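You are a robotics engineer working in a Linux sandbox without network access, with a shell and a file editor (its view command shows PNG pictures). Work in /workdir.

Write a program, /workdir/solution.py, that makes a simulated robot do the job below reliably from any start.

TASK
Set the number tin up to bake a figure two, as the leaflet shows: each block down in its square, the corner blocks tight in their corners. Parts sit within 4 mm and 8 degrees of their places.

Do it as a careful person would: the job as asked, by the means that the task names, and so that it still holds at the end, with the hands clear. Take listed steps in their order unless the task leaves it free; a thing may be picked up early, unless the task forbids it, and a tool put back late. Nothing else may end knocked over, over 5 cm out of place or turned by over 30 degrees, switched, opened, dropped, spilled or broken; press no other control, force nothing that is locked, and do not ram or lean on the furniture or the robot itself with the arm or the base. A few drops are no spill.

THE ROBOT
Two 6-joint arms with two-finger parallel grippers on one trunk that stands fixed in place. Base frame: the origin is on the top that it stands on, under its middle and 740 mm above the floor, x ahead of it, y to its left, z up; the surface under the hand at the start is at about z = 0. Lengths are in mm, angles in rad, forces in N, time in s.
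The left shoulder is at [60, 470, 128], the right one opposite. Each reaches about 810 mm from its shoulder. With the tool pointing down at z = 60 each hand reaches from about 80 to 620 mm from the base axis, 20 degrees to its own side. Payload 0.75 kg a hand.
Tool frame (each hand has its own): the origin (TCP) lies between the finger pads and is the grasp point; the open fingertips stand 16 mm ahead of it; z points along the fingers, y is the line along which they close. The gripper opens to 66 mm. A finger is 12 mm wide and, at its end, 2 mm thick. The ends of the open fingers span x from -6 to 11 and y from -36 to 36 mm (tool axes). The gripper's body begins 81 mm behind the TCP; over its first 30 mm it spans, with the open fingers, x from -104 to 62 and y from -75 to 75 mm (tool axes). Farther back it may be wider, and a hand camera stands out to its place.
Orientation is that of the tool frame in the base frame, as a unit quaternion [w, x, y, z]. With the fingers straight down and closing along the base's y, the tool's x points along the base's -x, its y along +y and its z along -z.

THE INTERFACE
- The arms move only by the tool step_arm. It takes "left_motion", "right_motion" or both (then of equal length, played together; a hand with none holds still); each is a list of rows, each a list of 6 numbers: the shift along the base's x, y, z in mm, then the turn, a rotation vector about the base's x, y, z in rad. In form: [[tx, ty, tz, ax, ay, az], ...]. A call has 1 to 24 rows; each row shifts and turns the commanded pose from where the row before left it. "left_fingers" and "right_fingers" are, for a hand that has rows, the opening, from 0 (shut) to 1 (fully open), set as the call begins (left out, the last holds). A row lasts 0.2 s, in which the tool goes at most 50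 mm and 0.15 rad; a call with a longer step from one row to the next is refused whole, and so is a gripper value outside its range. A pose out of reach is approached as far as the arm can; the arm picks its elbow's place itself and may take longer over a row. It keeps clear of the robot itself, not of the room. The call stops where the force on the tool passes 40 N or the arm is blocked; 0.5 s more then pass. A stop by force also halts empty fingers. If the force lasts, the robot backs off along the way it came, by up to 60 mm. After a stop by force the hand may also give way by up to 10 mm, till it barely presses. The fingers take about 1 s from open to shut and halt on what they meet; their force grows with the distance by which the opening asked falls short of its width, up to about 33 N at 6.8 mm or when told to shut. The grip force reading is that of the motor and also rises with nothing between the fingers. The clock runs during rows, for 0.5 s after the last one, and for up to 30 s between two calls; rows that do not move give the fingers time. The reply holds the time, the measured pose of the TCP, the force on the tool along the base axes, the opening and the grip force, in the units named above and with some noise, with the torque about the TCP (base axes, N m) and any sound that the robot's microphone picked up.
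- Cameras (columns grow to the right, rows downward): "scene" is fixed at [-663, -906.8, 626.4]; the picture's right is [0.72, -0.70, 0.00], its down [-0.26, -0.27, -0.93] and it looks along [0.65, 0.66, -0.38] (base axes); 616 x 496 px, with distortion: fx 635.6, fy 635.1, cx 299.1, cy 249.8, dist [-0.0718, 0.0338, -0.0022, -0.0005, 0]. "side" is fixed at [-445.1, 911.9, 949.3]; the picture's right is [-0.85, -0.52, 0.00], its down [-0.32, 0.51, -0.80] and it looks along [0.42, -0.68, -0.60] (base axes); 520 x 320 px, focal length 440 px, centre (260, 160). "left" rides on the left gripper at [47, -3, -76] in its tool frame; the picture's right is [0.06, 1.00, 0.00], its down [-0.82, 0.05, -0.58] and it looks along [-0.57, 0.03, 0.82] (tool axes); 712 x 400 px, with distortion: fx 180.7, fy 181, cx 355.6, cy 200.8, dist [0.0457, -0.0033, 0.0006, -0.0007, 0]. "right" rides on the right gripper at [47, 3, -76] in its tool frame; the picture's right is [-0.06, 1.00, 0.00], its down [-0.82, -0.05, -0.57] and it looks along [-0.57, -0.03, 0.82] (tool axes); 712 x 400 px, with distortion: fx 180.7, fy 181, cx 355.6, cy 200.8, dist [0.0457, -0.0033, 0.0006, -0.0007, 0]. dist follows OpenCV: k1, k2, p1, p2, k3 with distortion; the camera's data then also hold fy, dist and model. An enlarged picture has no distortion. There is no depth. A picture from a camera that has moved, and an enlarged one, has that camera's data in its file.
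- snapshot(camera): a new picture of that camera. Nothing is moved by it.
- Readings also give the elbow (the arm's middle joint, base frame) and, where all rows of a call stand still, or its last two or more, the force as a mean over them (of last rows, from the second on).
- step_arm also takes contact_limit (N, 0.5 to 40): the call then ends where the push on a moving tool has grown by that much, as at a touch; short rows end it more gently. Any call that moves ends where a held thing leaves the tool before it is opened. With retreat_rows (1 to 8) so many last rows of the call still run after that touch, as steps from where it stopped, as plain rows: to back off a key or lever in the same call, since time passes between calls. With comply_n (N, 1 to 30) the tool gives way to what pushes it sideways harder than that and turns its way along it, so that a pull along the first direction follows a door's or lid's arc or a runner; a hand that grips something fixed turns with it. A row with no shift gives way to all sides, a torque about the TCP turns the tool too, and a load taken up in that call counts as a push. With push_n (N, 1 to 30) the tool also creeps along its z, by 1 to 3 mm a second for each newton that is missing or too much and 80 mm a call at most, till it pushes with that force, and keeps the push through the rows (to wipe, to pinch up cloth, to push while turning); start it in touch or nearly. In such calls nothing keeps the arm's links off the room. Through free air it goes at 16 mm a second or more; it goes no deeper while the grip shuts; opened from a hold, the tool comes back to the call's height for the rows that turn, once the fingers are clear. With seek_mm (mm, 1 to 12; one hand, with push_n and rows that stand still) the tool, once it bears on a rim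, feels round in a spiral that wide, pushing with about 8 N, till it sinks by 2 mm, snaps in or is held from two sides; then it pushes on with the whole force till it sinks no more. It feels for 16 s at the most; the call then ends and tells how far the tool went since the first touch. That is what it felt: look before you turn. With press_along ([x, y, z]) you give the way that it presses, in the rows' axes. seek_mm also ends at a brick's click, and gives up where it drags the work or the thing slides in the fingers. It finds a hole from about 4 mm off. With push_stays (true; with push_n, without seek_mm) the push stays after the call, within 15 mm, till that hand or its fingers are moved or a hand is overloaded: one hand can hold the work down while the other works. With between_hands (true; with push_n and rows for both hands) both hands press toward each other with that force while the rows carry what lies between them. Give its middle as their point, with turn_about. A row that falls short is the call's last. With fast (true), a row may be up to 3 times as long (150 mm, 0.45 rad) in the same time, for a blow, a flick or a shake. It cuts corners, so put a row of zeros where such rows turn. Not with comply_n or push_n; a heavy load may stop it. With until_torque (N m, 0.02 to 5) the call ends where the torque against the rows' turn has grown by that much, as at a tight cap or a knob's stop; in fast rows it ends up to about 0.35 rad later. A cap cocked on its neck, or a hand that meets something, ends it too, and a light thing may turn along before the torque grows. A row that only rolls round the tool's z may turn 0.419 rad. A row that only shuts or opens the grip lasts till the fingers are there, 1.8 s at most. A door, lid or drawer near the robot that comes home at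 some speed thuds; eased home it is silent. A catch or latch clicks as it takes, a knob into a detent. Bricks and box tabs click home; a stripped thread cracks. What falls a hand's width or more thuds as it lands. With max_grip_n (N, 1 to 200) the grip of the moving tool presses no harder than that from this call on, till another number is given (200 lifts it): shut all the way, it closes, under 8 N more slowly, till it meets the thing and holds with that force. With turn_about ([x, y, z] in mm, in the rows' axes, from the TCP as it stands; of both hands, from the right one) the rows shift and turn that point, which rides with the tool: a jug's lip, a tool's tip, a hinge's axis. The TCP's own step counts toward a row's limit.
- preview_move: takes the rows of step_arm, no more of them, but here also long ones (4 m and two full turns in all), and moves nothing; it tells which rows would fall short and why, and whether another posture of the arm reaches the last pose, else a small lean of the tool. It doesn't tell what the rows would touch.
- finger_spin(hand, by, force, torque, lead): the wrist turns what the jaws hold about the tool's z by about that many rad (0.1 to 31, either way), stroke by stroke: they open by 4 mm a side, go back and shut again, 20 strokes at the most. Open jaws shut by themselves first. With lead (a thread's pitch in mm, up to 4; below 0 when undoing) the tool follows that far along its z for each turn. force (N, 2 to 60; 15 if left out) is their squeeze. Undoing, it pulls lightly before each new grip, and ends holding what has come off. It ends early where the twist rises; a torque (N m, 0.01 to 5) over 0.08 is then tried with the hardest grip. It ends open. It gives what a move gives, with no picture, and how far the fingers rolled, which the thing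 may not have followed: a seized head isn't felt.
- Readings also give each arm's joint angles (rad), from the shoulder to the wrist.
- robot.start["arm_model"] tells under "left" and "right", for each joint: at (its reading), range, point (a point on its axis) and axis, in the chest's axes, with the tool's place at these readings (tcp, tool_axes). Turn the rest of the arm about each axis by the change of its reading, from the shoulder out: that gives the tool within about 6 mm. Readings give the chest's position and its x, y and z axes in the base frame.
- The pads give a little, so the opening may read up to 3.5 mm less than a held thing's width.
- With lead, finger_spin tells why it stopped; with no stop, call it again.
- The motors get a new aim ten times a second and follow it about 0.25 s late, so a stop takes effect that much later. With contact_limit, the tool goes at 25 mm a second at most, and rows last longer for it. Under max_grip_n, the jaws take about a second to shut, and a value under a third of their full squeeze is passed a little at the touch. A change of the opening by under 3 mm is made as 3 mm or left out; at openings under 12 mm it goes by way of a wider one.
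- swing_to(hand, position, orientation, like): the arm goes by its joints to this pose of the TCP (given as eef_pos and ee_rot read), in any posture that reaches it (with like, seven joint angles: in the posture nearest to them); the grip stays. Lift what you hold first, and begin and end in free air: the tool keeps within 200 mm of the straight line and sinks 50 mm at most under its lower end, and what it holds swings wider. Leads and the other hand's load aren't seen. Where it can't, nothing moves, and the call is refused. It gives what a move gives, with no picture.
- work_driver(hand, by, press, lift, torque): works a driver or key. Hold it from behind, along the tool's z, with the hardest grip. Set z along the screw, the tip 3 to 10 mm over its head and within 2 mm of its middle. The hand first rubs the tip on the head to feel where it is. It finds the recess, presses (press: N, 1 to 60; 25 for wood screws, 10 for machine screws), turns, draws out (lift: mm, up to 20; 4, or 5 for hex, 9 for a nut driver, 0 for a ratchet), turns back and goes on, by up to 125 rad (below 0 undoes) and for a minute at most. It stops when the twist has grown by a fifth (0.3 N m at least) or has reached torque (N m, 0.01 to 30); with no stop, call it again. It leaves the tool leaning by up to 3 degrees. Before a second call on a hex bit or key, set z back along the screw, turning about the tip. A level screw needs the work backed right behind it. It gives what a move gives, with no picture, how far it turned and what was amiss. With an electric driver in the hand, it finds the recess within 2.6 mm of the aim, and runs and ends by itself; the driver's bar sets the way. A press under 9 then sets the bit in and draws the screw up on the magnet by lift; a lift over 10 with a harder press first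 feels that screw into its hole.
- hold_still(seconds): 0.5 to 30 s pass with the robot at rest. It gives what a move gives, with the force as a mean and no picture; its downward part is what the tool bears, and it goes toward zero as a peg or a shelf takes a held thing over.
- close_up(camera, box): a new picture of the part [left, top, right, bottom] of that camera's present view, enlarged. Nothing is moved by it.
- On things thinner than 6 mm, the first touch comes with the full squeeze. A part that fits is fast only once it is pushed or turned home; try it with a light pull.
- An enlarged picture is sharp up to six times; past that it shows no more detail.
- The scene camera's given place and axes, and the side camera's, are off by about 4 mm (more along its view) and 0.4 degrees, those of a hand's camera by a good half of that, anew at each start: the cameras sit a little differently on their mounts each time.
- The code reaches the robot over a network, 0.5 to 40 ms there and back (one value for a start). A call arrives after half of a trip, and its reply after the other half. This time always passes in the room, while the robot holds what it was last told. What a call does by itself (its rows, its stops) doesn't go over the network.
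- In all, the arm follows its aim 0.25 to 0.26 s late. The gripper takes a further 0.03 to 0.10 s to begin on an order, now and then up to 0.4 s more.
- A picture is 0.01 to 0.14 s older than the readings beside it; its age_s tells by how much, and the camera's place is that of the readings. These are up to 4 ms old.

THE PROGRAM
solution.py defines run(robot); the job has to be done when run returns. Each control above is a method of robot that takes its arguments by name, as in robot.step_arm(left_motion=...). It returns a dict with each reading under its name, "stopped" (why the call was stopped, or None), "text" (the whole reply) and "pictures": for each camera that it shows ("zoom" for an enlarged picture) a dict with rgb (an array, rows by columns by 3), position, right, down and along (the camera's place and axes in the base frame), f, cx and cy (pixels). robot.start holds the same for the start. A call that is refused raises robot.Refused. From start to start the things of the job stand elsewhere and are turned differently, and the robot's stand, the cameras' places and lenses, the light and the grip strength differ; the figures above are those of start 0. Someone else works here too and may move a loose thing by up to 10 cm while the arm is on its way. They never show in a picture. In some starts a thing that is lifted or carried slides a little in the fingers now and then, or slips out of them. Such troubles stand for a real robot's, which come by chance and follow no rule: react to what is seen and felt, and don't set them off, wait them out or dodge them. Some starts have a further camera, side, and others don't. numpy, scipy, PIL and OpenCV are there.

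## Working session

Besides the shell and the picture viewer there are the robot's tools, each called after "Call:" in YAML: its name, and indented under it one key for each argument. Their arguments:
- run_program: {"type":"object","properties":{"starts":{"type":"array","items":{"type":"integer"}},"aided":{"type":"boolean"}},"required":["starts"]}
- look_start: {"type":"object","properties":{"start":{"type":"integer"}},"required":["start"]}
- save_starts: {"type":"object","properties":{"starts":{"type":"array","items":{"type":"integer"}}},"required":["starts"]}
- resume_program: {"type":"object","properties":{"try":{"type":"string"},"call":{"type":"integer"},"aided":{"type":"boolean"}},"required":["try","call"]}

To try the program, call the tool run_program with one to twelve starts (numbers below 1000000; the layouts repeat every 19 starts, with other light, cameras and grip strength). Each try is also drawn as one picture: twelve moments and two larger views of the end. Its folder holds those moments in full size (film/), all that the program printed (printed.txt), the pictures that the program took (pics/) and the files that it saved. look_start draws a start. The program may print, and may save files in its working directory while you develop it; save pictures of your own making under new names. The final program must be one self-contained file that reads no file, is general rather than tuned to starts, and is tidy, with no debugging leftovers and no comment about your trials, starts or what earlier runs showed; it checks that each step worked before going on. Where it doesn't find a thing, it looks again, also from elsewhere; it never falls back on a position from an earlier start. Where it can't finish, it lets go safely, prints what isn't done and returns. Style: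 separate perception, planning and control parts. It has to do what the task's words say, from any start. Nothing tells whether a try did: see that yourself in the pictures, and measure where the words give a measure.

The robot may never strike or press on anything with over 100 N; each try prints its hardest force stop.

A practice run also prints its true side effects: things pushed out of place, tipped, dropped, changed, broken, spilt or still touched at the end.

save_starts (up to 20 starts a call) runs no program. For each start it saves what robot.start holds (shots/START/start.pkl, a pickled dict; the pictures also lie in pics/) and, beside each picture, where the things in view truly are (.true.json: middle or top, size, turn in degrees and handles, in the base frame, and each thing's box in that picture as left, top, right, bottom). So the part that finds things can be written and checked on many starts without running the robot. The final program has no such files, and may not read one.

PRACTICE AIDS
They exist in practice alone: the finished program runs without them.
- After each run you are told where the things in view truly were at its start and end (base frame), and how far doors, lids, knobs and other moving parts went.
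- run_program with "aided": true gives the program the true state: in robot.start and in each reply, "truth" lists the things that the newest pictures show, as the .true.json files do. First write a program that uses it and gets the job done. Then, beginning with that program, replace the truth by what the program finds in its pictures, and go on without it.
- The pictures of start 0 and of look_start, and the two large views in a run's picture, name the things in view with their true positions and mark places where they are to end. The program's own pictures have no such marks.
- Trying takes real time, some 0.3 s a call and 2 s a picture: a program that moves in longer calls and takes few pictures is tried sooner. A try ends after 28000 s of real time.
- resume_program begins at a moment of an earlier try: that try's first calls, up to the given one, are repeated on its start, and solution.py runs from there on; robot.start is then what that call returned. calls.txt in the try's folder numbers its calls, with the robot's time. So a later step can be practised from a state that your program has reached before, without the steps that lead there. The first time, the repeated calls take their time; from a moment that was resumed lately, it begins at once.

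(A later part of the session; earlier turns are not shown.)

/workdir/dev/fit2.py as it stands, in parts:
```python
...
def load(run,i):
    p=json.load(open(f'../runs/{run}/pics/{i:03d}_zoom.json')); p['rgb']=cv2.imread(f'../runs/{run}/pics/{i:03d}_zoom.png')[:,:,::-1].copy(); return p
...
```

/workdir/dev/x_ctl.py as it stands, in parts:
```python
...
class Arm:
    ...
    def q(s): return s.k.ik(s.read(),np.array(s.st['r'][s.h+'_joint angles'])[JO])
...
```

View /tmp/z.png

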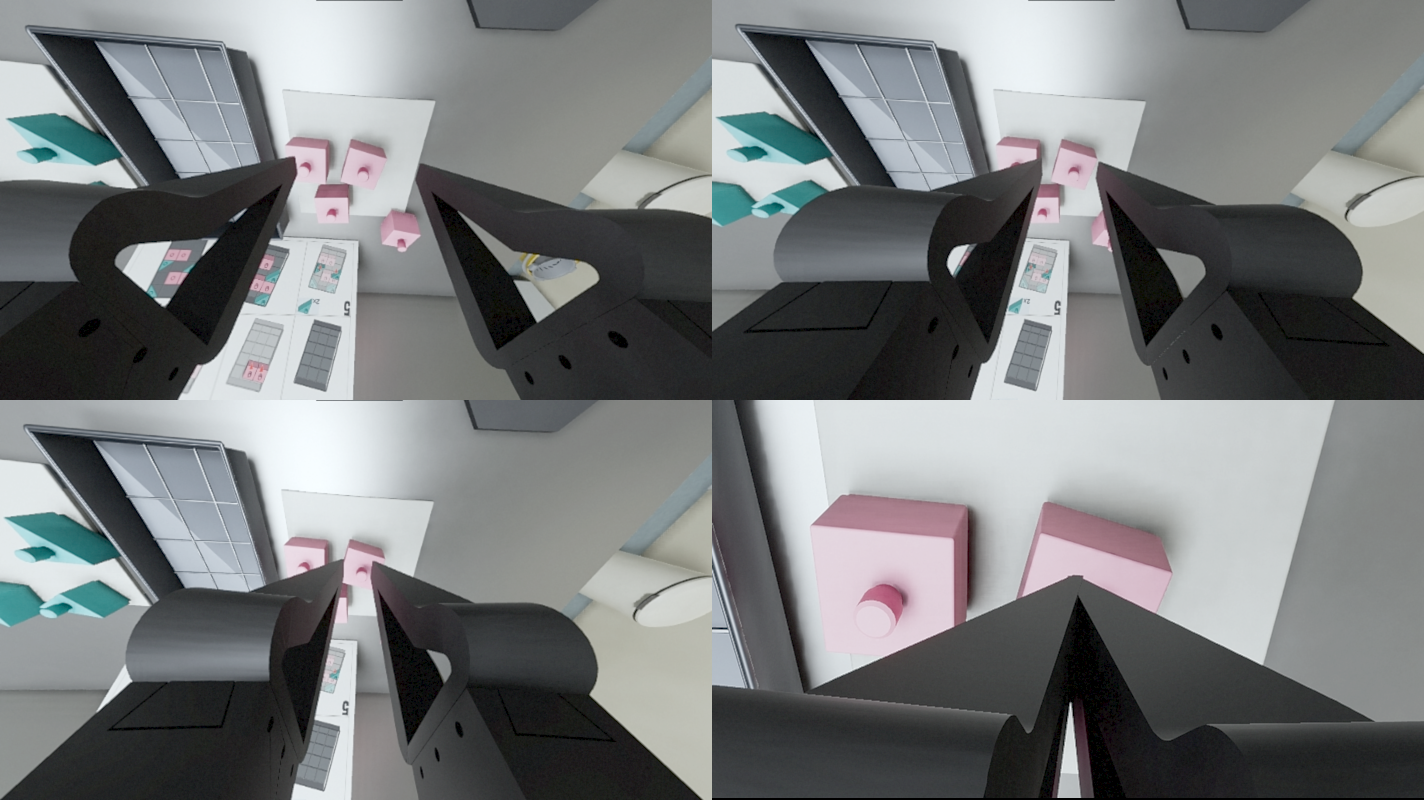

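View /tmp/z2.png

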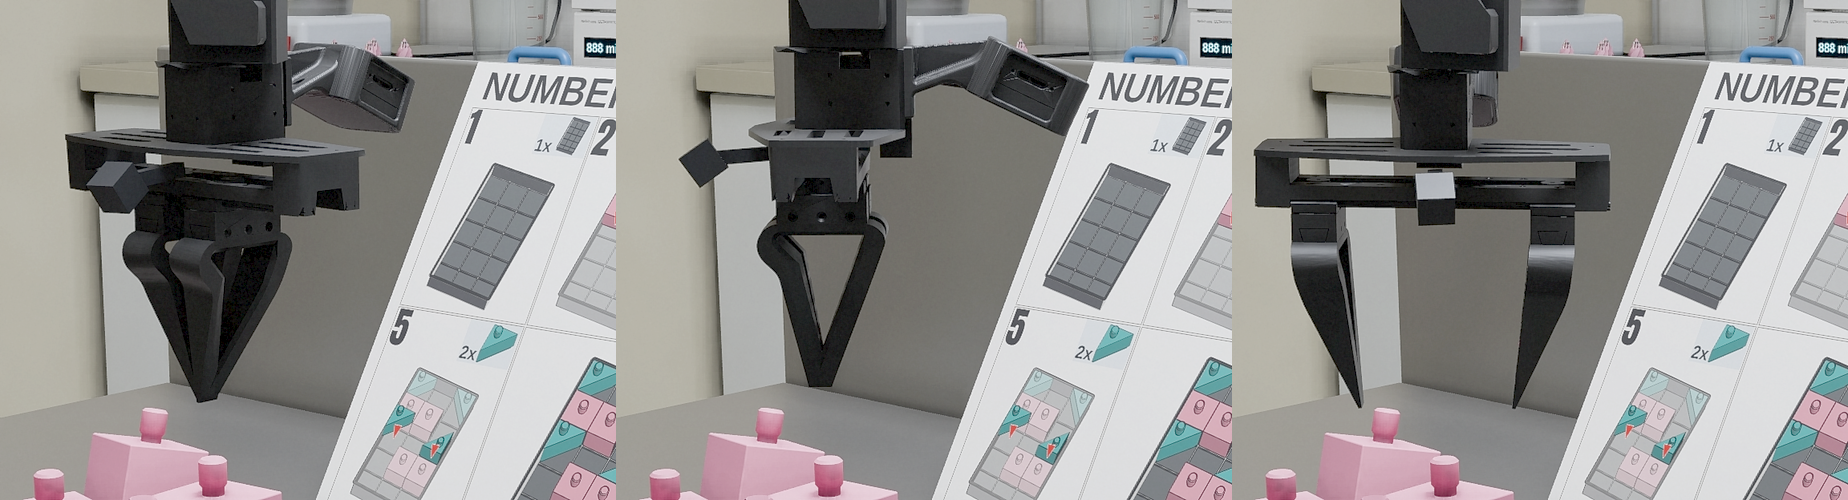

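```bash
cd /workdir/dev; python3 -c "import matplotlib; print(matplotlib.__version__)"; python3 - <<'E'
import pickle,numpy as np
np.set_printoptions(precision=1,suppress=True,linewidth=220)
o=pickle.load(open('../runs/008_start4/log.pkl','rb'))
qc=np.array([x[0] for x in o])*1000;q=np.array([x[1] for x in o])*1000
for b,j in enumerate((0,1,2,4,3,5)):
    s=slice(35*b,35*b+35)
    print('joint',j); print(' cmd',(qc[s,j]-qc[35*b,j]).round().astype(int)); print(' q  ',(q[s,j]-qc[35*b,j]).round().astype(int)); print(' lag',(qc[s,j]-q[s,j]).round().astype(int))
    for k in range(6):
        if k!=j and np.ptp(q[s,k])>2.5: print('   other',k,(qc[s,k]-q[s,k]).round().astype(int))
E
```

```text
joint 0
 cmd [  0   2   4   6   8  10  12  14  16  16  16  14  12  10   8   6   4   2   0  -2  -4  -6  -8 -10 -12 -12 -12   4   4   4 -12 -12 -12  -2  -2]
 q   [-5  0  1  1  6  6  9 10 13 13 14 14 14 14 13 11  8  7  5  4  2  1 -3 -4 -7 -7 -7  5  5  5 -8 -9 -8 -2 -2]
 lag [ 5  2  3  5  2  4  3  4  3  3  2  0 -2 -4 -5 -5 -4 -5 -5 -6 -6 -7 -5 -6 -5 -5 -5 -1 -1 -1 -4 -3 -4  0  0]
   other 1 [19 16 16 15 14 14 13 13 15 15 14 14 14 13 13 12 13 12 13 13 13 13 13 13 12 12 11 13 12 12 11 11 10 11 10]
   other 2 [-16 -18 -18 -17 -16 -16 -15 -15 -18 -18 -18 -18 -18 -17 -17 -17 -17 -17 -18 -18 -19 -19 -20 -19 -18 -18 -17 -18 -18 -18 -17 -16 -16 -17 -17]
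   other 3 [-1 -1 -1 -1 -1 -1  0  0  1  1  1  1  1  2  2  2  2  2  2  2  2  2  2  2  2  2  2  2  2  2  2  2  2  2  2]
   other 4 [6 8 8 7 7 8 6 7 6 6 6 6 6 5 5 5 5 5 6 6 6 7 7 7 7 7 7 7 7 7 7 6 6 7 7]
   other 5 [ 4  0 -1 -4 -4 -4 -4 -3 -6 -5 -5 -5 -5 -5 -5 -5 -5 -4 -5 -3 -5 -6 -4 -4 -3 -2 -2 -6 -6 -6 -3 -3 -3 -4 -4]
joint 1
 cmd [  0   5  10  15  20  25  30  35  40  40  40  35  30  25  20  15  10   5   0  -5 -10 -15 -20 -25 -30 -30 -30  10  10  10 -30 -30 -30  -5  -5]
 q   [-15 -11  -7  -5   6  10  13  13  23  23  23  24  24  24  24  22  24  19   6   7   3  -5 -10 -14 -15 -15 -16  -7  -6  -7 -18 -20 -20 -20 -20]
 lag [ 15  16  17  20  14  15  17  22  17  17  17  11   6   1  -4  -7 -14 -14  -6 -12 -13 -10 -10 -11 -15 -15 -14  17  16  17 -12 -10 -10  15  15]
   other 0 [ 0  0  1 -1 -1  0  0  0 -1 -1 -1 -1 -1 -1 -1  0  0 -1  0  0 -1 -1 -1  0  0  0  0 -2 -1 -2 -1 -1 -1 -1 -1]
   other 2 [-17 -16 -17 -17 -18 -16 -19 -19 -19 -19 -20 -19 -19 -18 -19 -20 -17 -17 -18 -17 -18 -19 -18 -17 -17 -16 -16 -18 -17 -18 -16 -18 -18 -18 -18]
   other 3 [ 2  3  1  2  2  2  2  2  2  2  2  2  2  2  2  1 -1  2 -1 -1  3  0  1  0  0  0  0  4  2  2  0  0  0  0  0]
   other 4 [ 8  6  7  8  5  5 10 11 11 11 12  5  4  4  6  5  5  4 10  5  5  9  9  7  7  6  5 11 10 10  7 10 10 10 10]
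   other 5 [-4 -4 -2 -4 -2 -3 -3 -4 -2 -2 -2 -2 -2 -2 -4 -3 -3 -4 -1 -3 -4 -6 -6 -5 -5 -5 -5 -8 -7 -7 -6 -6 -6 -6 -6]
joint 2
 cmd [  0   5  10  15  20  25  30  35  40  40  40  35  30  25  20  15  10   5   0  -5 -10 -15 -20 -25 -30 -30 -30  10  10  10 -30 -30 -30  -5  -5]
 q   [ 12  19  20  25  31  38  39  48  52  53  53  53  51  46  39  39  35  32  28  17  11   8   2  -5 -10 -11 -12  14  14  15   0  -1   0  13  14]
 lag [-12 -14 -10 -10 -11 -13  -9 -13 -12 -13 -13 -18 -21 -21 -19 -24 -25 -27 -28 -22 -21 -23 -22 -20 -20 -19 -18  -4  -4  -5 -30 -29 -30 -18 -19]
   other 1 [13 14 11 12 10 10 11 11 10 10 10 10 10 10 10 11  9  9 10 10  9 11  9 10 10  9  9  9  8  8  8  8  9  9  9]
   other 3 [ 0  1  1  0  2  2  2  2  1  1  1  0  2  1  2  1  1  3  2  4  2  3  2  3  4  4  4  5  3  3  1  1  2 -1 -1]
   other 4 [ 7 12  6  7  7  6  7  8  6  6  6  3  3  2  3  4  6  7  6  7  4  6  5  3  4  4  3  3  2  3  9  8 11 10 10]
   other 5 [-6 -6 -6 -6 -7 -5 -5 -5 -5 -4 -5 -4 -5 -4 -5 -5 -6 -5 -6 -7 -6 -6 -6 -7 -7 -7 -8 -9 -8 -7 -7 -7 -7 -5 -5]
joint 4
 cmd [  0   4   8  12  16  20  24  28  32  32  32  28  24  20  16  12   8   4   0  -4  -8 -12 -16 -20 -24 -24 -24   8   8   8 -24 -24 -24  -4  -4]
 q   [-13  -7  -5   1   3  10  10  22  22  22  22  22  22  23  11  11  11   0   0   1 -10 -10 -10 -24 -24 -24 -24   6   7   5 -25 -25 -25  -8  -8]
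 lag [13 11 13 11 13 10 14  6 10 10 10  6  2 -3  5  1 -3  4  0 -5  2 -2 -6  4  0  0  0  2  1  3  1  1  1  4  4]
   other 1 [ 9 10  9 10  9  9  9  9  9  9  9  9  9  8  8  8  8  9  9  9  8  8  7  8  8  8  8  8  8  8  8  7  7  8  8]
   other 2 [-18 -19 -18 -20 -19 -20 -20 -19 -19 -19 -19 -19 -19 -18 -18 -17 -17 -19 -19 -18 -15 -15 -15 -16 -15 -16 -16 -16 -14 -15 -15 -14 -14 -15 -15]
   other 3 [0 2 1 1 0 3 3 1 1 1 1 1 1 1 1 1 2 2 2 2 2 2 3 1 1 1 1 0 0 2 0 0 0 0 0]
   other 5 [-6 -5 -4 -7 -5 -8 -8 -7 -7 -7 -7 -7 -7 -7 -4 -4 -7 -7 -7 -7 -6 -6 -7 -4 -4 -4 -4 -6 -6 -7 -4 -4 -4 -7 -7]
joint 3
 cmd [  0   4   8  12  16  20  24  28  32  32  32  28  24  20  16  12   8   4   0  -4  -8 -12 -16 -20 -24 -24 -24   8   8   8 -24 -24 -24  -4  -4]
 q   [ -4   1   1   6  11  15  15  21  25  25  25  25  26  18  18  18  12   3   3  -6  -6 -13 -14 -20 -20 -20 -22   3   3   3 -23 -24 -24 -10 -10]
 lag [ 4  3  7  6  5  5  9  7  7  7  7  3 -2  2 -2 -6 -4  1 -3  2 -2  1 -2  0 -4 -4 -2  5  5  5 -1  0  0  6  6]
   other 1 [8 8 8 9 7 7 7 8 7 7 7 7 7 7 7 7 6 7 7 6 6 7 6 7 7 7 6 7 7 7 8 7 7 6 7]
   other 2 [-14 -14 -14 -16 -14 -14 -14 -14 -14 -14 -14 -14 -14 -14 -14 -14 -12 -14 -14 -12 -12 -13 -12 -14 -15 -15 -14 -14 -14 -14 -16 -15 -15 -14 -14]
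   other 4 [3 3 3 4 3 3 3 3 3 3 3 3 7 6 6 6 4 6 6 4 4 5 3 5 6 6 4 4 4 4 6 4 4 3 3]
   other 5 [-7 -6 -6 -4 -3 -3 -3 -3 -3 -3 -3 -3 -2 -4 -4 -4 -5 -6 -6 -7 -7 -4 -5 -3 -3 -3 -4 -2 -2 -2 -2 -2 -2 -1 -1]
joint 5
 cmd [  0   4   8  12  16  20  24  28  32  32  32  28  24  20  16  12   8   4   0  -4  -8 -12 -16 -20 -24 -24 -24   8   8   8 -24 -24 -24  -4  -4]
 q   [  2   2   7  15  15  21  28  29  35  35  35  34  31  31  25  19  15   9  10   4  -3  -3  -7 -11 -11 -11 -11   6   5   5 -17 -17 -17   0  -1]
 lag [ -2   2   1  -3   1  -1  -4  -1  -3  -3  -3  -6  -7 -11  -9  -7  -7  -5 -10  -8  -5  -9  -9  -9 -13 -13 -13   2   3   3  -7  -7  -7  -4  -3]
   other 1 [ 7  7  7  8  8  7  8  8  6  6  6  9  7  7  7  7  7  7  8  8  8  8  8  8  8  8  8  8  9  9  9  9  9  8 11]
   other 2 [-15 -15 -15 -23 -23 -21 -22 -23 -19 -18 -18 -22 -20 -20 -19 -19 -19 -19 -20 -20 -21 -20 -20 -20 -20 -20 -20 -20 -21 -21 -21 -20 -20 -18 -22]
   other 3 [3 3 3 1 1 2 0 2 1 1 1 1 2 2 2 2 2 2 4 4 3 3 3 3 3 3 3 4 3 3 3 3 3 3 3]
   other 4 [ 4  4  4 13 13  5  6  8  4  3  3  9  6  6  6  6  6  6  7  7  9  8  8  8  8  8  8  6  8  8  8  8  8  2  8]Traceback (most recent call last):
  File "<string>", line 1, in <module>
    import matplotlib; print(matplotlib.__version__)
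    ^^^^^^^^^^^^^^^^^
ModuleNotFoundError: No module named 'matplotlib'
```

```bash
cd /workdir; ls; ls dev runs; cat dev/p0_base.py; cat dev/x_ctl.py
```

```text
dev
mont.py
pics
runs
shots
solution.py
start0
tr.py
dev:
fit0.py
fit1.py
fit2.py
kin.py
p0_base.py
x1.py
x2.py
x_ctl.py

runs:
002_start4
003_start4
004_start1
005_start4
006_start4
007_start4
008_start4
"""Sets the number tin up for a figure two with two arms and their hand cameras.

Lengths are in mm and angles in rad. A pose is a 4 x 4 matrix. The parts of this file:
geometry and the things' shapes, perception, planning, control, and the job itself.
"""
from dataclasses import dataclass, field

import cv2
import numpy as np
from scipy.ndimage import gaussian_filter1d
from scipy.spatial.transform import Rotation

# ======================================================================================
# Geometry
# ======================================================================================

X, Y, Z = np.eye(3)
DEG = np.pi / 180


def unit(v):
    v = np.asarray(v, float)
    return v / np.maximum(np.linalg.norm(v, axis=-1, keepdims=True), 1e-12)


def turn(vector):
    """The rotation matrix of a rotation vector."""
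    return Rotation.from_rotvec(vector).as_matrix()


def turn_vector(matrix):
    return Rotation.from_matrix(matrix).as_rotvec()


def turn_between(a, b):
    """The smallest rotation that takes direction a to direction b."""
    axis = np.cross(unit(a), unit(b))
    return turn(unit(axis) * np.arctan2(np.linalg.norm(axis), unit(a) @ unit(b)))


def angle_between(a, b):
    return float(np.arccos(np.clip(unit(a) @ unit(b), -1, 1)))


def wrap(angle, period=2 * np.pi):
    return (angle + period / 2) % period - period / 2


def pose(position=(0, 0, 0), rotation=None):
    result = np.eye(4)
    result[:3, 3] = position
    if rotation is not None:
        result[:3, :3] = rotation
    return result


def flat_pose(x, y, z, yaw):
    return pose((x, y, z), turn(Z * yaw))


def inverse(t):
    return pose(-t[:3, :3].T @ t[:3, 3], t[:3, :3].T)


def apply(t, points):
    return np.asarray(points, float) @ t[:3, :3].T + t[:3, 3]


def shifted(t, shift):
    return pose(t[:3, 3] + shift, t[:3, :3])


def yaw_of(t):
    return float(np.arctan2(t[1, 0] - t[0, 1], t[0, 0] + t[1, 1]))


def difference(a, b):
    """The shift and the turn (a rotation vector) that take pose a to pose b."""
    return b[:3, 3] - a[:3, 3], turn_vector(b[:3, :3] @ a[:3, :3].T)


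def blend(a, b, share):
    shift, spin = difference(a, b)
    return pose(a[:3, 3] + share * shift, turn(share * spin) @ a[:3, :3])


def grid(*axes):
    return np.stack(np.meshgrid(*axes, indexing="ij"), -1).reshape(-1, len(axes))


def spaced(a, b, step, margin=0.0):
    """Points along the segment from a to b that keep a margin from its ends."""
    a, b = np.asarray(a, float), np.asarray(b, float)
    length = np.linalg.norm(b - a)
    count = max(2, int(round((length - 2 * margin) / step)) + 1)
    return a + np.linspace(margin, length - margin, count)[:, None] * (b - a) / length


class Prism:
    """An upright convex solid over a counter-clockwise outline."""

    def __init__(self, outline, low, high):
        self.outline, self.low, self.high = np.asarray(outline, float), low, high
        sides = np.roll(self.outline, -1, 0) - self.outline
        outward = unit(np.c_[sides[:, 1], -sides[:, 0], np.zeros(len(sides))])
        self.normals = np.vstack([outward, Z, -Z])
        self.offsets = np.r_[np.sum(outward[:, :2] * self.outline, 1), high, -low]
        self.corners = np.array([[*p, z] for z in (low, high) for p in self.outline])

    @classmethod
    def box(cls, low, high):
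        (x0, y0, z0), (x1, y1, z1) = low, high
        return cls([(x0, y0), (x1, y0), (x1, y1), (x0, y1)], z0, z1)

    @classmethod
    def cylinder(cls, centre, radius, low, high, sides=12):
        angles = np.arange(sides) * 2 * np.pi / sides
        return cls(np.asarray(centre) + radius * np.c_[np.cos(angles), np.sin(angles)], low, high)

    def inset(self, by):
        """The outline moved inward by the same distance on every side."""
        normals, offsets = self.normals[:-2, :2], self.offsets[:-2] - by
        return np.array([np.linalg.solve(normals[[i - 1, i]], offsets[[i - 1, i]])
                         for i in range(len(offsets))])

    def distance(self, points):
        """A lower bound of the points' distance from the solid, below 0 inside it."""
        return np.max(points @ self.normals.T - self.offsets, -1)

    def hides(self, eye, points, grow=0.0):
        """Whether the solid, grown on all sides, lies between the eye and each point."""
        rate = (points - eye) @ self.normals.T
        rate[np.abs(rate) < 1e-9] = 1e-9
        crossing = (self.offsets + grow - self.normals @ eye) / rate
        enter = np.max(np.where(rate < 0, crossing, 0.0), 1)
        leave = np.min(np.where(rate > 0, crossing, 1.0), 1)
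        return enter < leave
import pickle, time
np.set_printoptions(precision=2,suppress=True,linewidth=200)
DOWN=np.diag([-1.,1,-1])
JO=[0,1,3,4,5,6]
def rotq(q): return Rotation.from_quat([q[1],q[2],q[3],q[0]]).as_matrix()
class K:
    def __init__(s,start,h):
        m=start['arm_model'][h]; J=JO
        s.at=np.array(m['at'])[J]; s.pt=np.array(m['point'])[J]+start['chest position']; s.ax=unit(np.array(m['axis'])[J])
        R=np.array(m['tool_axes']).T; u,_,vt=np.linalg.svd(R); s.tool=pose(np.array(m['tcp'])+start['chest position'],u@vt)
    def fk(s,q):
        T=np.eye(4); P=[];A=[]
        for a,p,dq in zip(s.ax,s.pt,q-s.at):
            P.append(apply(T,p));A.append(T[:3,:3]@a); R=turn(a*dq); T=T@pose(p-R@p,R)
        T=T@s.tool; P=np.array(P);A=np.array(A)
        return T,np.vstack([np.cross(A,T[:3,3]-P).T,A.T]),P
    def ik(s,T,q):
        for i in range(6):
            C,J,_=s.fk(q); q=q+np.linalg.solve(J,np.concatenate(difference(C,T)))
        return q
class Arm:
    def __init__(s,robot,st,h):
        s.robot,s.st,s.h=robot,st,h; s.k=K(robot.start,h); s.play=np.zeros(6); s.band=np.array([3,9,9,3,4,4])*1e-3
        s.W=np.eye(3); s.d=np.zeros(3); s.cmd=s.read(); s.log=[]
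    def read(s): r=s.st['r']; return pose(r[s.h+'_eef_pos'],rotq(r[s.h+'_ee_rot']))
    def q(s): return s.k.ik(s.read(),np.array(s.st['r'][s.h+'_joint angles'])[JO])
    def go(s,T,step=25,rest=2,say=True,**kw):
        T=pose(T[:3,3]-s.d,s.W.T@T[:3,:3])
        A=s.read(); d,w=difference(A,T); n=int(max(1,np.ceil(np.linalg.norm(d)/step),np.ceil(np.linalg.norm(w)/.12)))
        q0=q=s.q(); lag=s.play.copy(); C=s.k.fk(q+lag)[0]; rows=[]
        for i in range(1,n+1):
            q1=s.k.ik(blend(A,T,i/n),q); lag=np.where(abs(q1-q)*n>np.array([.5,.7,.7,2,1.5,3])*1e-3,np.sign(q1-q)*s.band,lag); q=q1
            C1=s.k.fk(q+lag)[0]; rows.append(np.concatenate(difference(C,C1)).tolist()); C=C1
        rows+=[[0]*6]*rest
        for i in range(0,len(rows),24): s.st['r']=r=s.robot.step_arm(**{s.h+'_motion':rows[i:i+24]},**kw)
        for x in rows: s.cmd=pose(s.cmd[:3,3]+x[:3],turn(x[3:])@s.cmd[:3,:3])
        qe=s.q(); dq=qe-q0; s.play=np.clip(q+lag-qe,-s.band,s.band); s.play=np.where((abs(dq)>2e-3)&(np.sign(dq)==np.sign(lag)),lag,s.play)
        e,ew=difference(T,s.read())
        if say: print(s.h,'d',d,'err',e,ew/DEG,'dq',dq*1000,'lag',(s.k.ik(s.cmd,qe)-qe)*1000,'F',r[s.h+'_contact_force'],r['stopped'] or '')
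        s.log.append((rows,{k:v for k,v in r.items() if k!='pictures'}))
        return r
    def grip(s,w,**kw):
        s.st['r']=r=s.robot.step_arm(**{s.h+'_motion':[[0]*6]*3,s.h+'_fingers':w/66},**kw); print('grip',w,r[s.h+'_gripper_width'],r[s.h+'_gripper_force'],r[s.h+'_eef_pos'],r['time_s']); return r
```

```bash
cd /workdir; cat dev/fit1.py; cat dev/fit2.py; cat dev/x2.py; cat tr.py mont.py
```

```text
import sys; sys.path.insert(0,'/workdir')
from fit0 import *
from scipy.optimize import least_squares
np.set_printoptions(precision=2,suppress=True,linewidth=200)
def rotq(q): return Rotation.from_quat([q[1],q[2],q[3],q[0]]).as_matrix()
s,log=pickle.load(open('../runs/006_start4/log.pkl','rb'))
tin=flat_pose(330,95,0,2*DEG)
walls=[Prism.box((-131,78,0),(131,79.5,50)),Prism.box((-131,-79.5,0),(131,-78,50)),Prism.box((130,-79,0),(131.5,79,50)),Prism.box((-131.5,-79,0),(-130,79,50))]
def match(c,T,P,reach,kinds):
    eye=inverse(T)[:3,3]
    Xs,Ts,K=tin_feats(eye,P); Pc=apply(T,Xs); uv=c.px(Pc)
    d=unit(c.px(apply(T,Xs+Ts*.5))-uv); n=np.c_[-d[:,1],d[:,0]]
    H,W=c.gray.shape
    q=Pc[:,:2]/Pc[:,2:]*181+[355.6,200.8]
    ok=(Pc[:,2]>20)&(uv[:,0]>3)&(uv[:,0]<W-4)&(uv[:,1]>3)&(uv[:,1]<H-4)&((q[:,1]<150)|((abs(q[:,0]-356)<52)))&np.isin(K,kinds)
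    for w in walls: ok&=~((K!=3)&w.hides(eye,Xs,-.6))
    inw=np.sign(np.sum((c.px(apply(T,Xs-np.cross(Ts,Z)*.5))-uv)*n,1)); n*=inw[:,None]
    S=np.arange(-reach-4,reach+4.01,.5)
    prof=np.mean([samp(c.gray,uv[:,None]+n[:,None]*S[None,:,None]+d[:,None]*k) for k in(-1,0,1)],0)
    g=gaussian_filter1d(prof,1.6,1,order=1)*2; r=-gaussian_filter1d(prof,2.0,1,order=2)*4
    resp=np.where((K==0)[:,None],g,np.where((K==1)[:,None],-g,r))
    w=resp*np.exp(-.5*(S/reach)**2)*(abs(S)<=reach); j=w.argmax(1).clip(1,len(S)-2); I=np.arange(len(j))
    a,b,cc=resp[I,j-1],resp[I,j],resp[I,j+1]; off=S[j]+.25*np.clip((a-cc)/(a-2*b+cc-1e-9),-2,2)
    ok&=(b>1.5)&(b>=a)&(b>=cc)
    return ok,uv+n*off[:,None],n,K
def res(c,T,P,m,T0):
    ok,tg,n,K=m; Xs,_,_=tin_feats(inverse(T0)[:3,3],P)
    return np.sum((c.px(apply(T,Xs))-tg)*n,1)[ok]
def upd(T,x): return T@pose(x[:3],turn(x[3:]/100))
def fit(c,T,P):
    for reach in (30,20,12,6,3,2):
        reach=max(2,reach*c.f[0]/375)
        m=match(c,T,P,reach,(0,1,2))
        x=least_squares(lambda x:np.r_[res(c,upd(T,x),P,m,T),x*.05],np.zeros(6),loss='cauchy',f_scale=reach/5).x; T=upd(T,x)
    return T
if __name__=='__main__':
    idx=[i for i in list(range(1,27,2))+[39,41,43]]
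    cams=[Cam(log[i][2]) for i in idx]; Ts=[fit(c,inverse(c.pose)@tin,P0) for c in cams]
    P=dict(P0); free=['hx','hy','zf','zr','ry','bead','top','zt']
    for it in range(3):
        ms=[match(c,T,P,2,(0,1,2,3)) for c,T in zip(cams,Ts)]
        def f(x):
            Q=dict(P); Q.update(zip(free,x[:len(free)]))
            return np.concatenate([res(c,upd(T,x[len(free)+6*k:][:6]),Q,m,T) for k,(c,T,m) in enumerate(zip(cams,Ts,ms))]+[[Q['zt']-50]])
        x=least_squares(f,np.r_[[P[k] for k in free],np.zeros(6*len(cams))],loss='cauchy',f_scale=.3,max_nfev=8).x
        P.update(zip(free,x)); Ts=[upd(T,x[len(free)+6*k:][:6]) for k,T in enumerate(Ts)]
        print({k:round(float(v),2) for k,v in P.items()})
    for i,c,T,m in zip(idx,cams,Ts,ms):
        h,r,_=log[i]; tool=pose(r[h+'_eef_pos'],rotq(r[h+'_ee_rot'])); true=tin@inverse(T)@inverse(c.pose)@tool
        d,w=difference(tool,true); rr=res(c,T,P,m,T); K=m[3][m[0]]
        print(h,tool[:3,3],'d',d,'w',w/DEG,'w tool',tool[:3,:3].T@w/DEG,[(int((K==k).sum()),round(float(np.median(abs(rr[K==k]))),2)) for k in range(4)],r[h+'_joint angles'])
import sys; sys.path.insert(0,'/workdir')
from fit0 import *
from scipy.optimize import least_squares
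from mont import mont
np.set_printoptions(precision=2,suppress=True,linewidth=200)
def load(run,i):
    p=json.load(open(f'../runs/{run}/pics/{i:03d}_zoom.json')); p['rgb']=cv2.imread(f'../runs/{run}/pics/{i:03d}_zoom.png')[:,:,::-1].copy(); return p
B0=dict(h=25.5,z0=6,z1=46,fi=2,fd=2,hyp=0,k=-9,kr=8,kt=6,kz=64,kb=52,nr=6.3,top=66,bev=.5)
def outline(kind,h,d): return [(-h,-h),(h,-h),(h,h),(-h,h)] if kind=='s' else [(-h,-h),(h-d*1.414,-h),(-h,h-d*1.414)]
def feats(kind,eye,P,P_):
    F=[]
    def prisms(P): return Prism(outline(kind,P['h'],P['hyp']),P['z0'],P['z1']),Prism(outline(kind,P['h']-P['fi'],P['fd']),0,P['z0'])
    for pr,pr_,foot in zip(prisms(P),prisms(P_),(0,1)):
        m=len(pr.outline); fr=pr_.normals@eye>pr_.offsets
        for i in range(m):
            for a,b,f,g,cnt in ((i,(i+1)%m,i,m+1,12),(m+i,m+(i+1)%m,i,m,12),(i,m+i,i,(i-1)%m,3 if foot else 10)):
                if not(fr[f] or fr[g]) or (foot and g==m): continue
                A,B=pr.corners[a],pr.corners[b]; q=A+(B-A)*np.linspace(.15,.85,cnt)[:,None]; t=unit(B-A)
                n1,n2=pr.normals[f],pr.normals[g]; c=q-P['bev']*(n1+n2)/(1+n1@n2)
                if fr[f] and fr[g]: F.append((c+P['bev']*unit(n1+n2),t,1))
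                else:
                    o=unit(np.cross(q-eye,t)); o*=np.sign(o@(n1+n2))[:,None]; F.append((c+o*P['bev'],t,0))
    k=np.array([P['k'],P['k'],0])*(kind=='c'); k_=np.array([P_['k'],P_['k'],0])*(kind=='c'); v=unit((eye-k_)*[1,1,0]); w=np.cross(Z,v)
    def arc(r,z,a0,a1,n):
        a=np.linspace(a0,a1,n)[:,None]*DEG; F.append((k+Z*z+r*(v*np.cos(a)+w*np.sin(a)),-v*np.sin(a)+w*np.cos(a),2))
    arc(P['kt'],P['top'],-60,60,7); arc(P['kr'],P['kz'],-60,60,7); arc(P['nr'],P['z1'],-60,60,7); 
    if abs(eye[2])<np.linalg.norm(eye[:2])*.6: arc(P['kt'],P['top'],150,210,7); arc(P['kr'],P['kb'],-50,50,5)
    else: arc(P['kr'],P['kz'],110,250,7)
    for s in(-1,1):
        F.append((k+s*w*P['kr']+Z*np.linspace(54,62,5)[:,None],Z,2))
    return np.vstack([f[0] for f in F]),np.vstack([np.broadcast_to(f[1],f[0].shape) for f in F]),np.concatenate([[f[2]]*len(f[0]) for f in F])
def match(c,T,kind,P,reach):
    eye=inverse(T)[:3,3]
    Xs,Ts,K=feats(kind,eye,P,P); Pc=apply(T,Xs); uv=c.px(Pc)
    d=unit(c.px(apply(T,Xs+Ts*.5))-uv); n=np.c_[-d[:,1],d[:,0]]
    H,W=c.gray.shape
    ok=(Pc[:,2]>20)&(uv[:,0]>3)&(uv[:,0]<W-4)&(uv[:,1]>3)&(uv[:,1]<H-4)
    ok&=~Prism(outline(kind,P['h'],P['hyp']),P['z0'],P['z1']).hides(eye,Xs,-.7)
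    ok&=(K==2)|~Prism.cylinder(np.array([P['k']]*2)*(kind=='c'),9,46,67).hides(eye,Xs)
    S=np.arange(-reach-4,reach+4.01,.5)
    prof=np.mean([samp(c.rgb,uv[:,None]+n[:,None]*S[None,:,None]+d[:,None]*k) for k in(-1,0,1)],0)
    resp=np.linalg.norm(gaussian_filter1d(prof,1.6,1,order=1)*2,axis=2)
    w=resp*np.exp(-.5*(S/reach)**2)*(abs(S)<=reach); j=w.argmax(1).clip(1,len(S)-2); I=np.arange(len(j))
    a,b,cc=resp[I,j-1],resp[I,j],resp[I,j+1]; off=S[j]+.25*np.clip((a-cc)/(a-2*b+cc-1e-9),-2,2)
    ok&=(b>2.5)&(b>=a)&(b>=cc)
    return ok,uv+n*off[:,None],n,K,P
def res(c,T,kind,P,m,T0):
    ok,tg,n,K,P_=m; Xs,_,_=feats(kind,inverse(T0)[:3,3],P,P_)
    return np.sum((c.px(apply(T,Xs))-tg)*n,1)[ok]
def upd(T,x): return T@pose(x[:3],turn(x[3:]/30))
def fit(c,T,kind,P,rs=(40,30,20,12,8,6,4,3)):
    for reach in rs:
        m=match(c,T,kind,P,reach)
        if m[0].sum()<10: break
        x=least_squares(lambda x:np.r_[res(c,upd(T,x),kind,P,m,T),x[:3]*.05*reach/4,x[3:]*reach],np.zeros(6),loss='cauchy',f_scale=reach/4,max_nfev=6).x; T=upd(T,x)
    return T
def draw(c,T,kind,P,im):
    Xs,_,K=feats(kind,inverse(T)[:3,3],P,P)
    for u,k in zip(c.px(apply(T,Xs)),K):
        if abs(u).max()<2000: cv2.circle(im,(int(round(u[0])),int(round(u[1]))),1,[(0,0,255),(0,255,0),(0,255,255)][k],-1)
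if __name__=='__main__':
    s,log=pickle.load(open('../runs/006_start4/log.pkl','rb'))
    obs=[(load('005_start4',9),'c',(258,-233,8,130)),(load('005_start4',9),'c',(417,-233,8,-98)),(load('005_start4',10),'c',(412,-107,8,-59)),(load('002_start4',6),'c',(304,-49,8,88)),(load('002_start4',6),'c',(417,-233,8,-98)),(load('002_start4',5),'s',(313,314,8,166)),(log[29][2],'s',(313,314,8,166)),(log[27][2],'s',(313,314,8,166)),(log[27][2],'s',(311,238,8,88)),(log[51][2],'c',(304,-49,8,88)),(log[49][2],'c',(304,-49,8,88)),(log[53][2],'c',(258,-233,8,130))]
    ims=[];fits=[]
    for p,kind,(x,y,z,a) in obs:
        c=Cam(p); best=None
        for k in range(4 if kind=='c' else 1):
            T=fit(c,inverse(c.pose)@flat_pose(x,y,z,(a+90*k)*DEG),kind,B0); m=match(c,T,kind,B0,3); r=res(c,T,kind,B0,m,T); sc=(abs(r)<1.5).sum()
            if best is None or sc>best[0]: best=(sc,k,T)
        print(kind,best[:2],(c.pose@best[2])[:3,3]); fits.append((c,kind,best[2]))
    P=dict(B0); free=['z0','z1','fi','fd','hyp','k','kr','kt','kz','kb','nr','top','bev']
    for it in range(4):
        ms=[match(c,T,kind,P,(8,5,3,2)[it]*(1 if c.f[0]>1000 else .6)) for c,kind,T in fits]
        def f(x):
            Q=dict(P); Q.update(zip(free,x[:len(free)]))
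            return np.concatenate([res(c,upd(T,x[len(free)+6*k:][:6]),kind,Q,m,T) for k,((c,kind,T),m) in enumerate(zip(fits,ms))])
        x=least_squares(f,np.r_[[P[k] for k in free],np.zeros(6*len(fits))],loss='cauchy',f_scale=.5,max_nfev=8).x
        P.update(zip(free,x)); fits=[(c,kind,upd(T,x[len(free)+6*k:][:6])) for k,(c,kind,T) in enumerate(fits)]
        print({k:round(float(v),2) for k,v in P.items()})
    for c,kind,T in fits:
        im=c.rgb[:,:,::-1].astype(np.uint8).copy(); draw(c,T,kind,P,im); u=c.px(apply(T,[0,0,35])).astype(int); 
        im=cv2.copyMakeBorder(im,400,400,400,400,0)[u[1]+180:u[1]+620,u[0]+180:u[0]+620]; ims.append(im)
    cv2.imwrite('/tmp/z.png',mont(ims,4))
def run(robot):
    st={'r':robot.start}; log=[]
    L,R=Arm(robot,st,'left'),Arm(robot,st,'right')
    P=lambda x,y,z,a=0,t=0:pose((x,y,z),turn(Z*a*DEG)@DOWN@turn(Y*t*DEG))
    R.go(P(200,-330,250))
    L.go(P(330,95,130))
    qc=L.k.ik(L.cmd,L.q()); out=[]
    def step(dq,rest=1):
        nonlocal qc
        row=np.concatenate(difference(L.k.fk(qc)[0],L.k.fk(qc+dq)[0])).tolist(); qc=qc+dq
        st['r']=r=robot.step_arm(left_motion=[row]+[[0]*6]*rest)
        out.append((qc.copy(),L.q(),r['time_s'],r['left_contact_force'],r['left_torque'],r['left_joint angles'],L.read()))
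    for j,a in ((0,2),(1,5),(2,5),(4,4),(3,4),(5,4)):
        e=np.eye(6)[j]*1e-3
        for s in [a]*9+[0]*2+[-a]*14+[0]*2+[8*a,0,0,-8*a,0,0,5*a,0]: step(e*s)
    pickle.dump(out,open('log.pkl','wb'))
import json,glob,sys
def truth(s):
    out=[]
    for f in sorted(glob.glob(f'shots/{s}/pics/000_*.true.json')):
        for t in json.load(open(f))['things']:
            if not any(o['name']==t['name'] and o['centre']==t['centre'] for o in out): out.append(t)
    return out
if __name__=='__main__':
  import pickle
  for s in range(19):
    st=pickle.load(open(f'shots/{s}/start.pkl','rb'))
    print('---',s,list(st['pictures']), st['left_eef_pos'],st['right_eef_pos'],st['chest position'], st['pictures']['scene']['position'], st['arm_model']['left']['point'][1])
    for t in sorted(truth(s),key=lambda t:t['name']): print('  ',t['name'],t['centre'],t['size'],t['yaw'],t['tilt'],t['foot_top_z'], {k:v for k,v in t.items() if k not in('name','centre','size','yaw','tilt','foot_top_z','box')})
import pickle,sys,cv2,numpy as np
def mont(ims,cols,w=None):
    H=max(i.shape[0] for i in ims);W=max(i.shape[1] for i in ims)
    rows=(len(ims)+cols-1)//cols
    o=np.zeros((H*rows,W*cols,3),np.uint8)
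    for k,i in enumerate(ims): o[k//cols*H:k//cols*H+i.shape[0],k%cols*W:k%cols*W+i.shape[1]]=i
    if w: o=cv2.resize(o,(w,int(w*o.shape[0]/o.shape[1])),interpolation=cv2.INTER_AREA)
    return o
if __name__=='__main__':
    for name,ss in (('a',range(0,9)),('b',range(9,19))):
        ims=[pickle.load(open(f'shots/{s}/start.pkl','rb'))['pictures']['scene']['rgb'] for s in ss]
        print([i.shape for i in ims])
        cv2.imwrite(f'/tmp/m_{name}.png',mont(ims,3 if name=='a' else 4,1900)[:,:,::-1])
```

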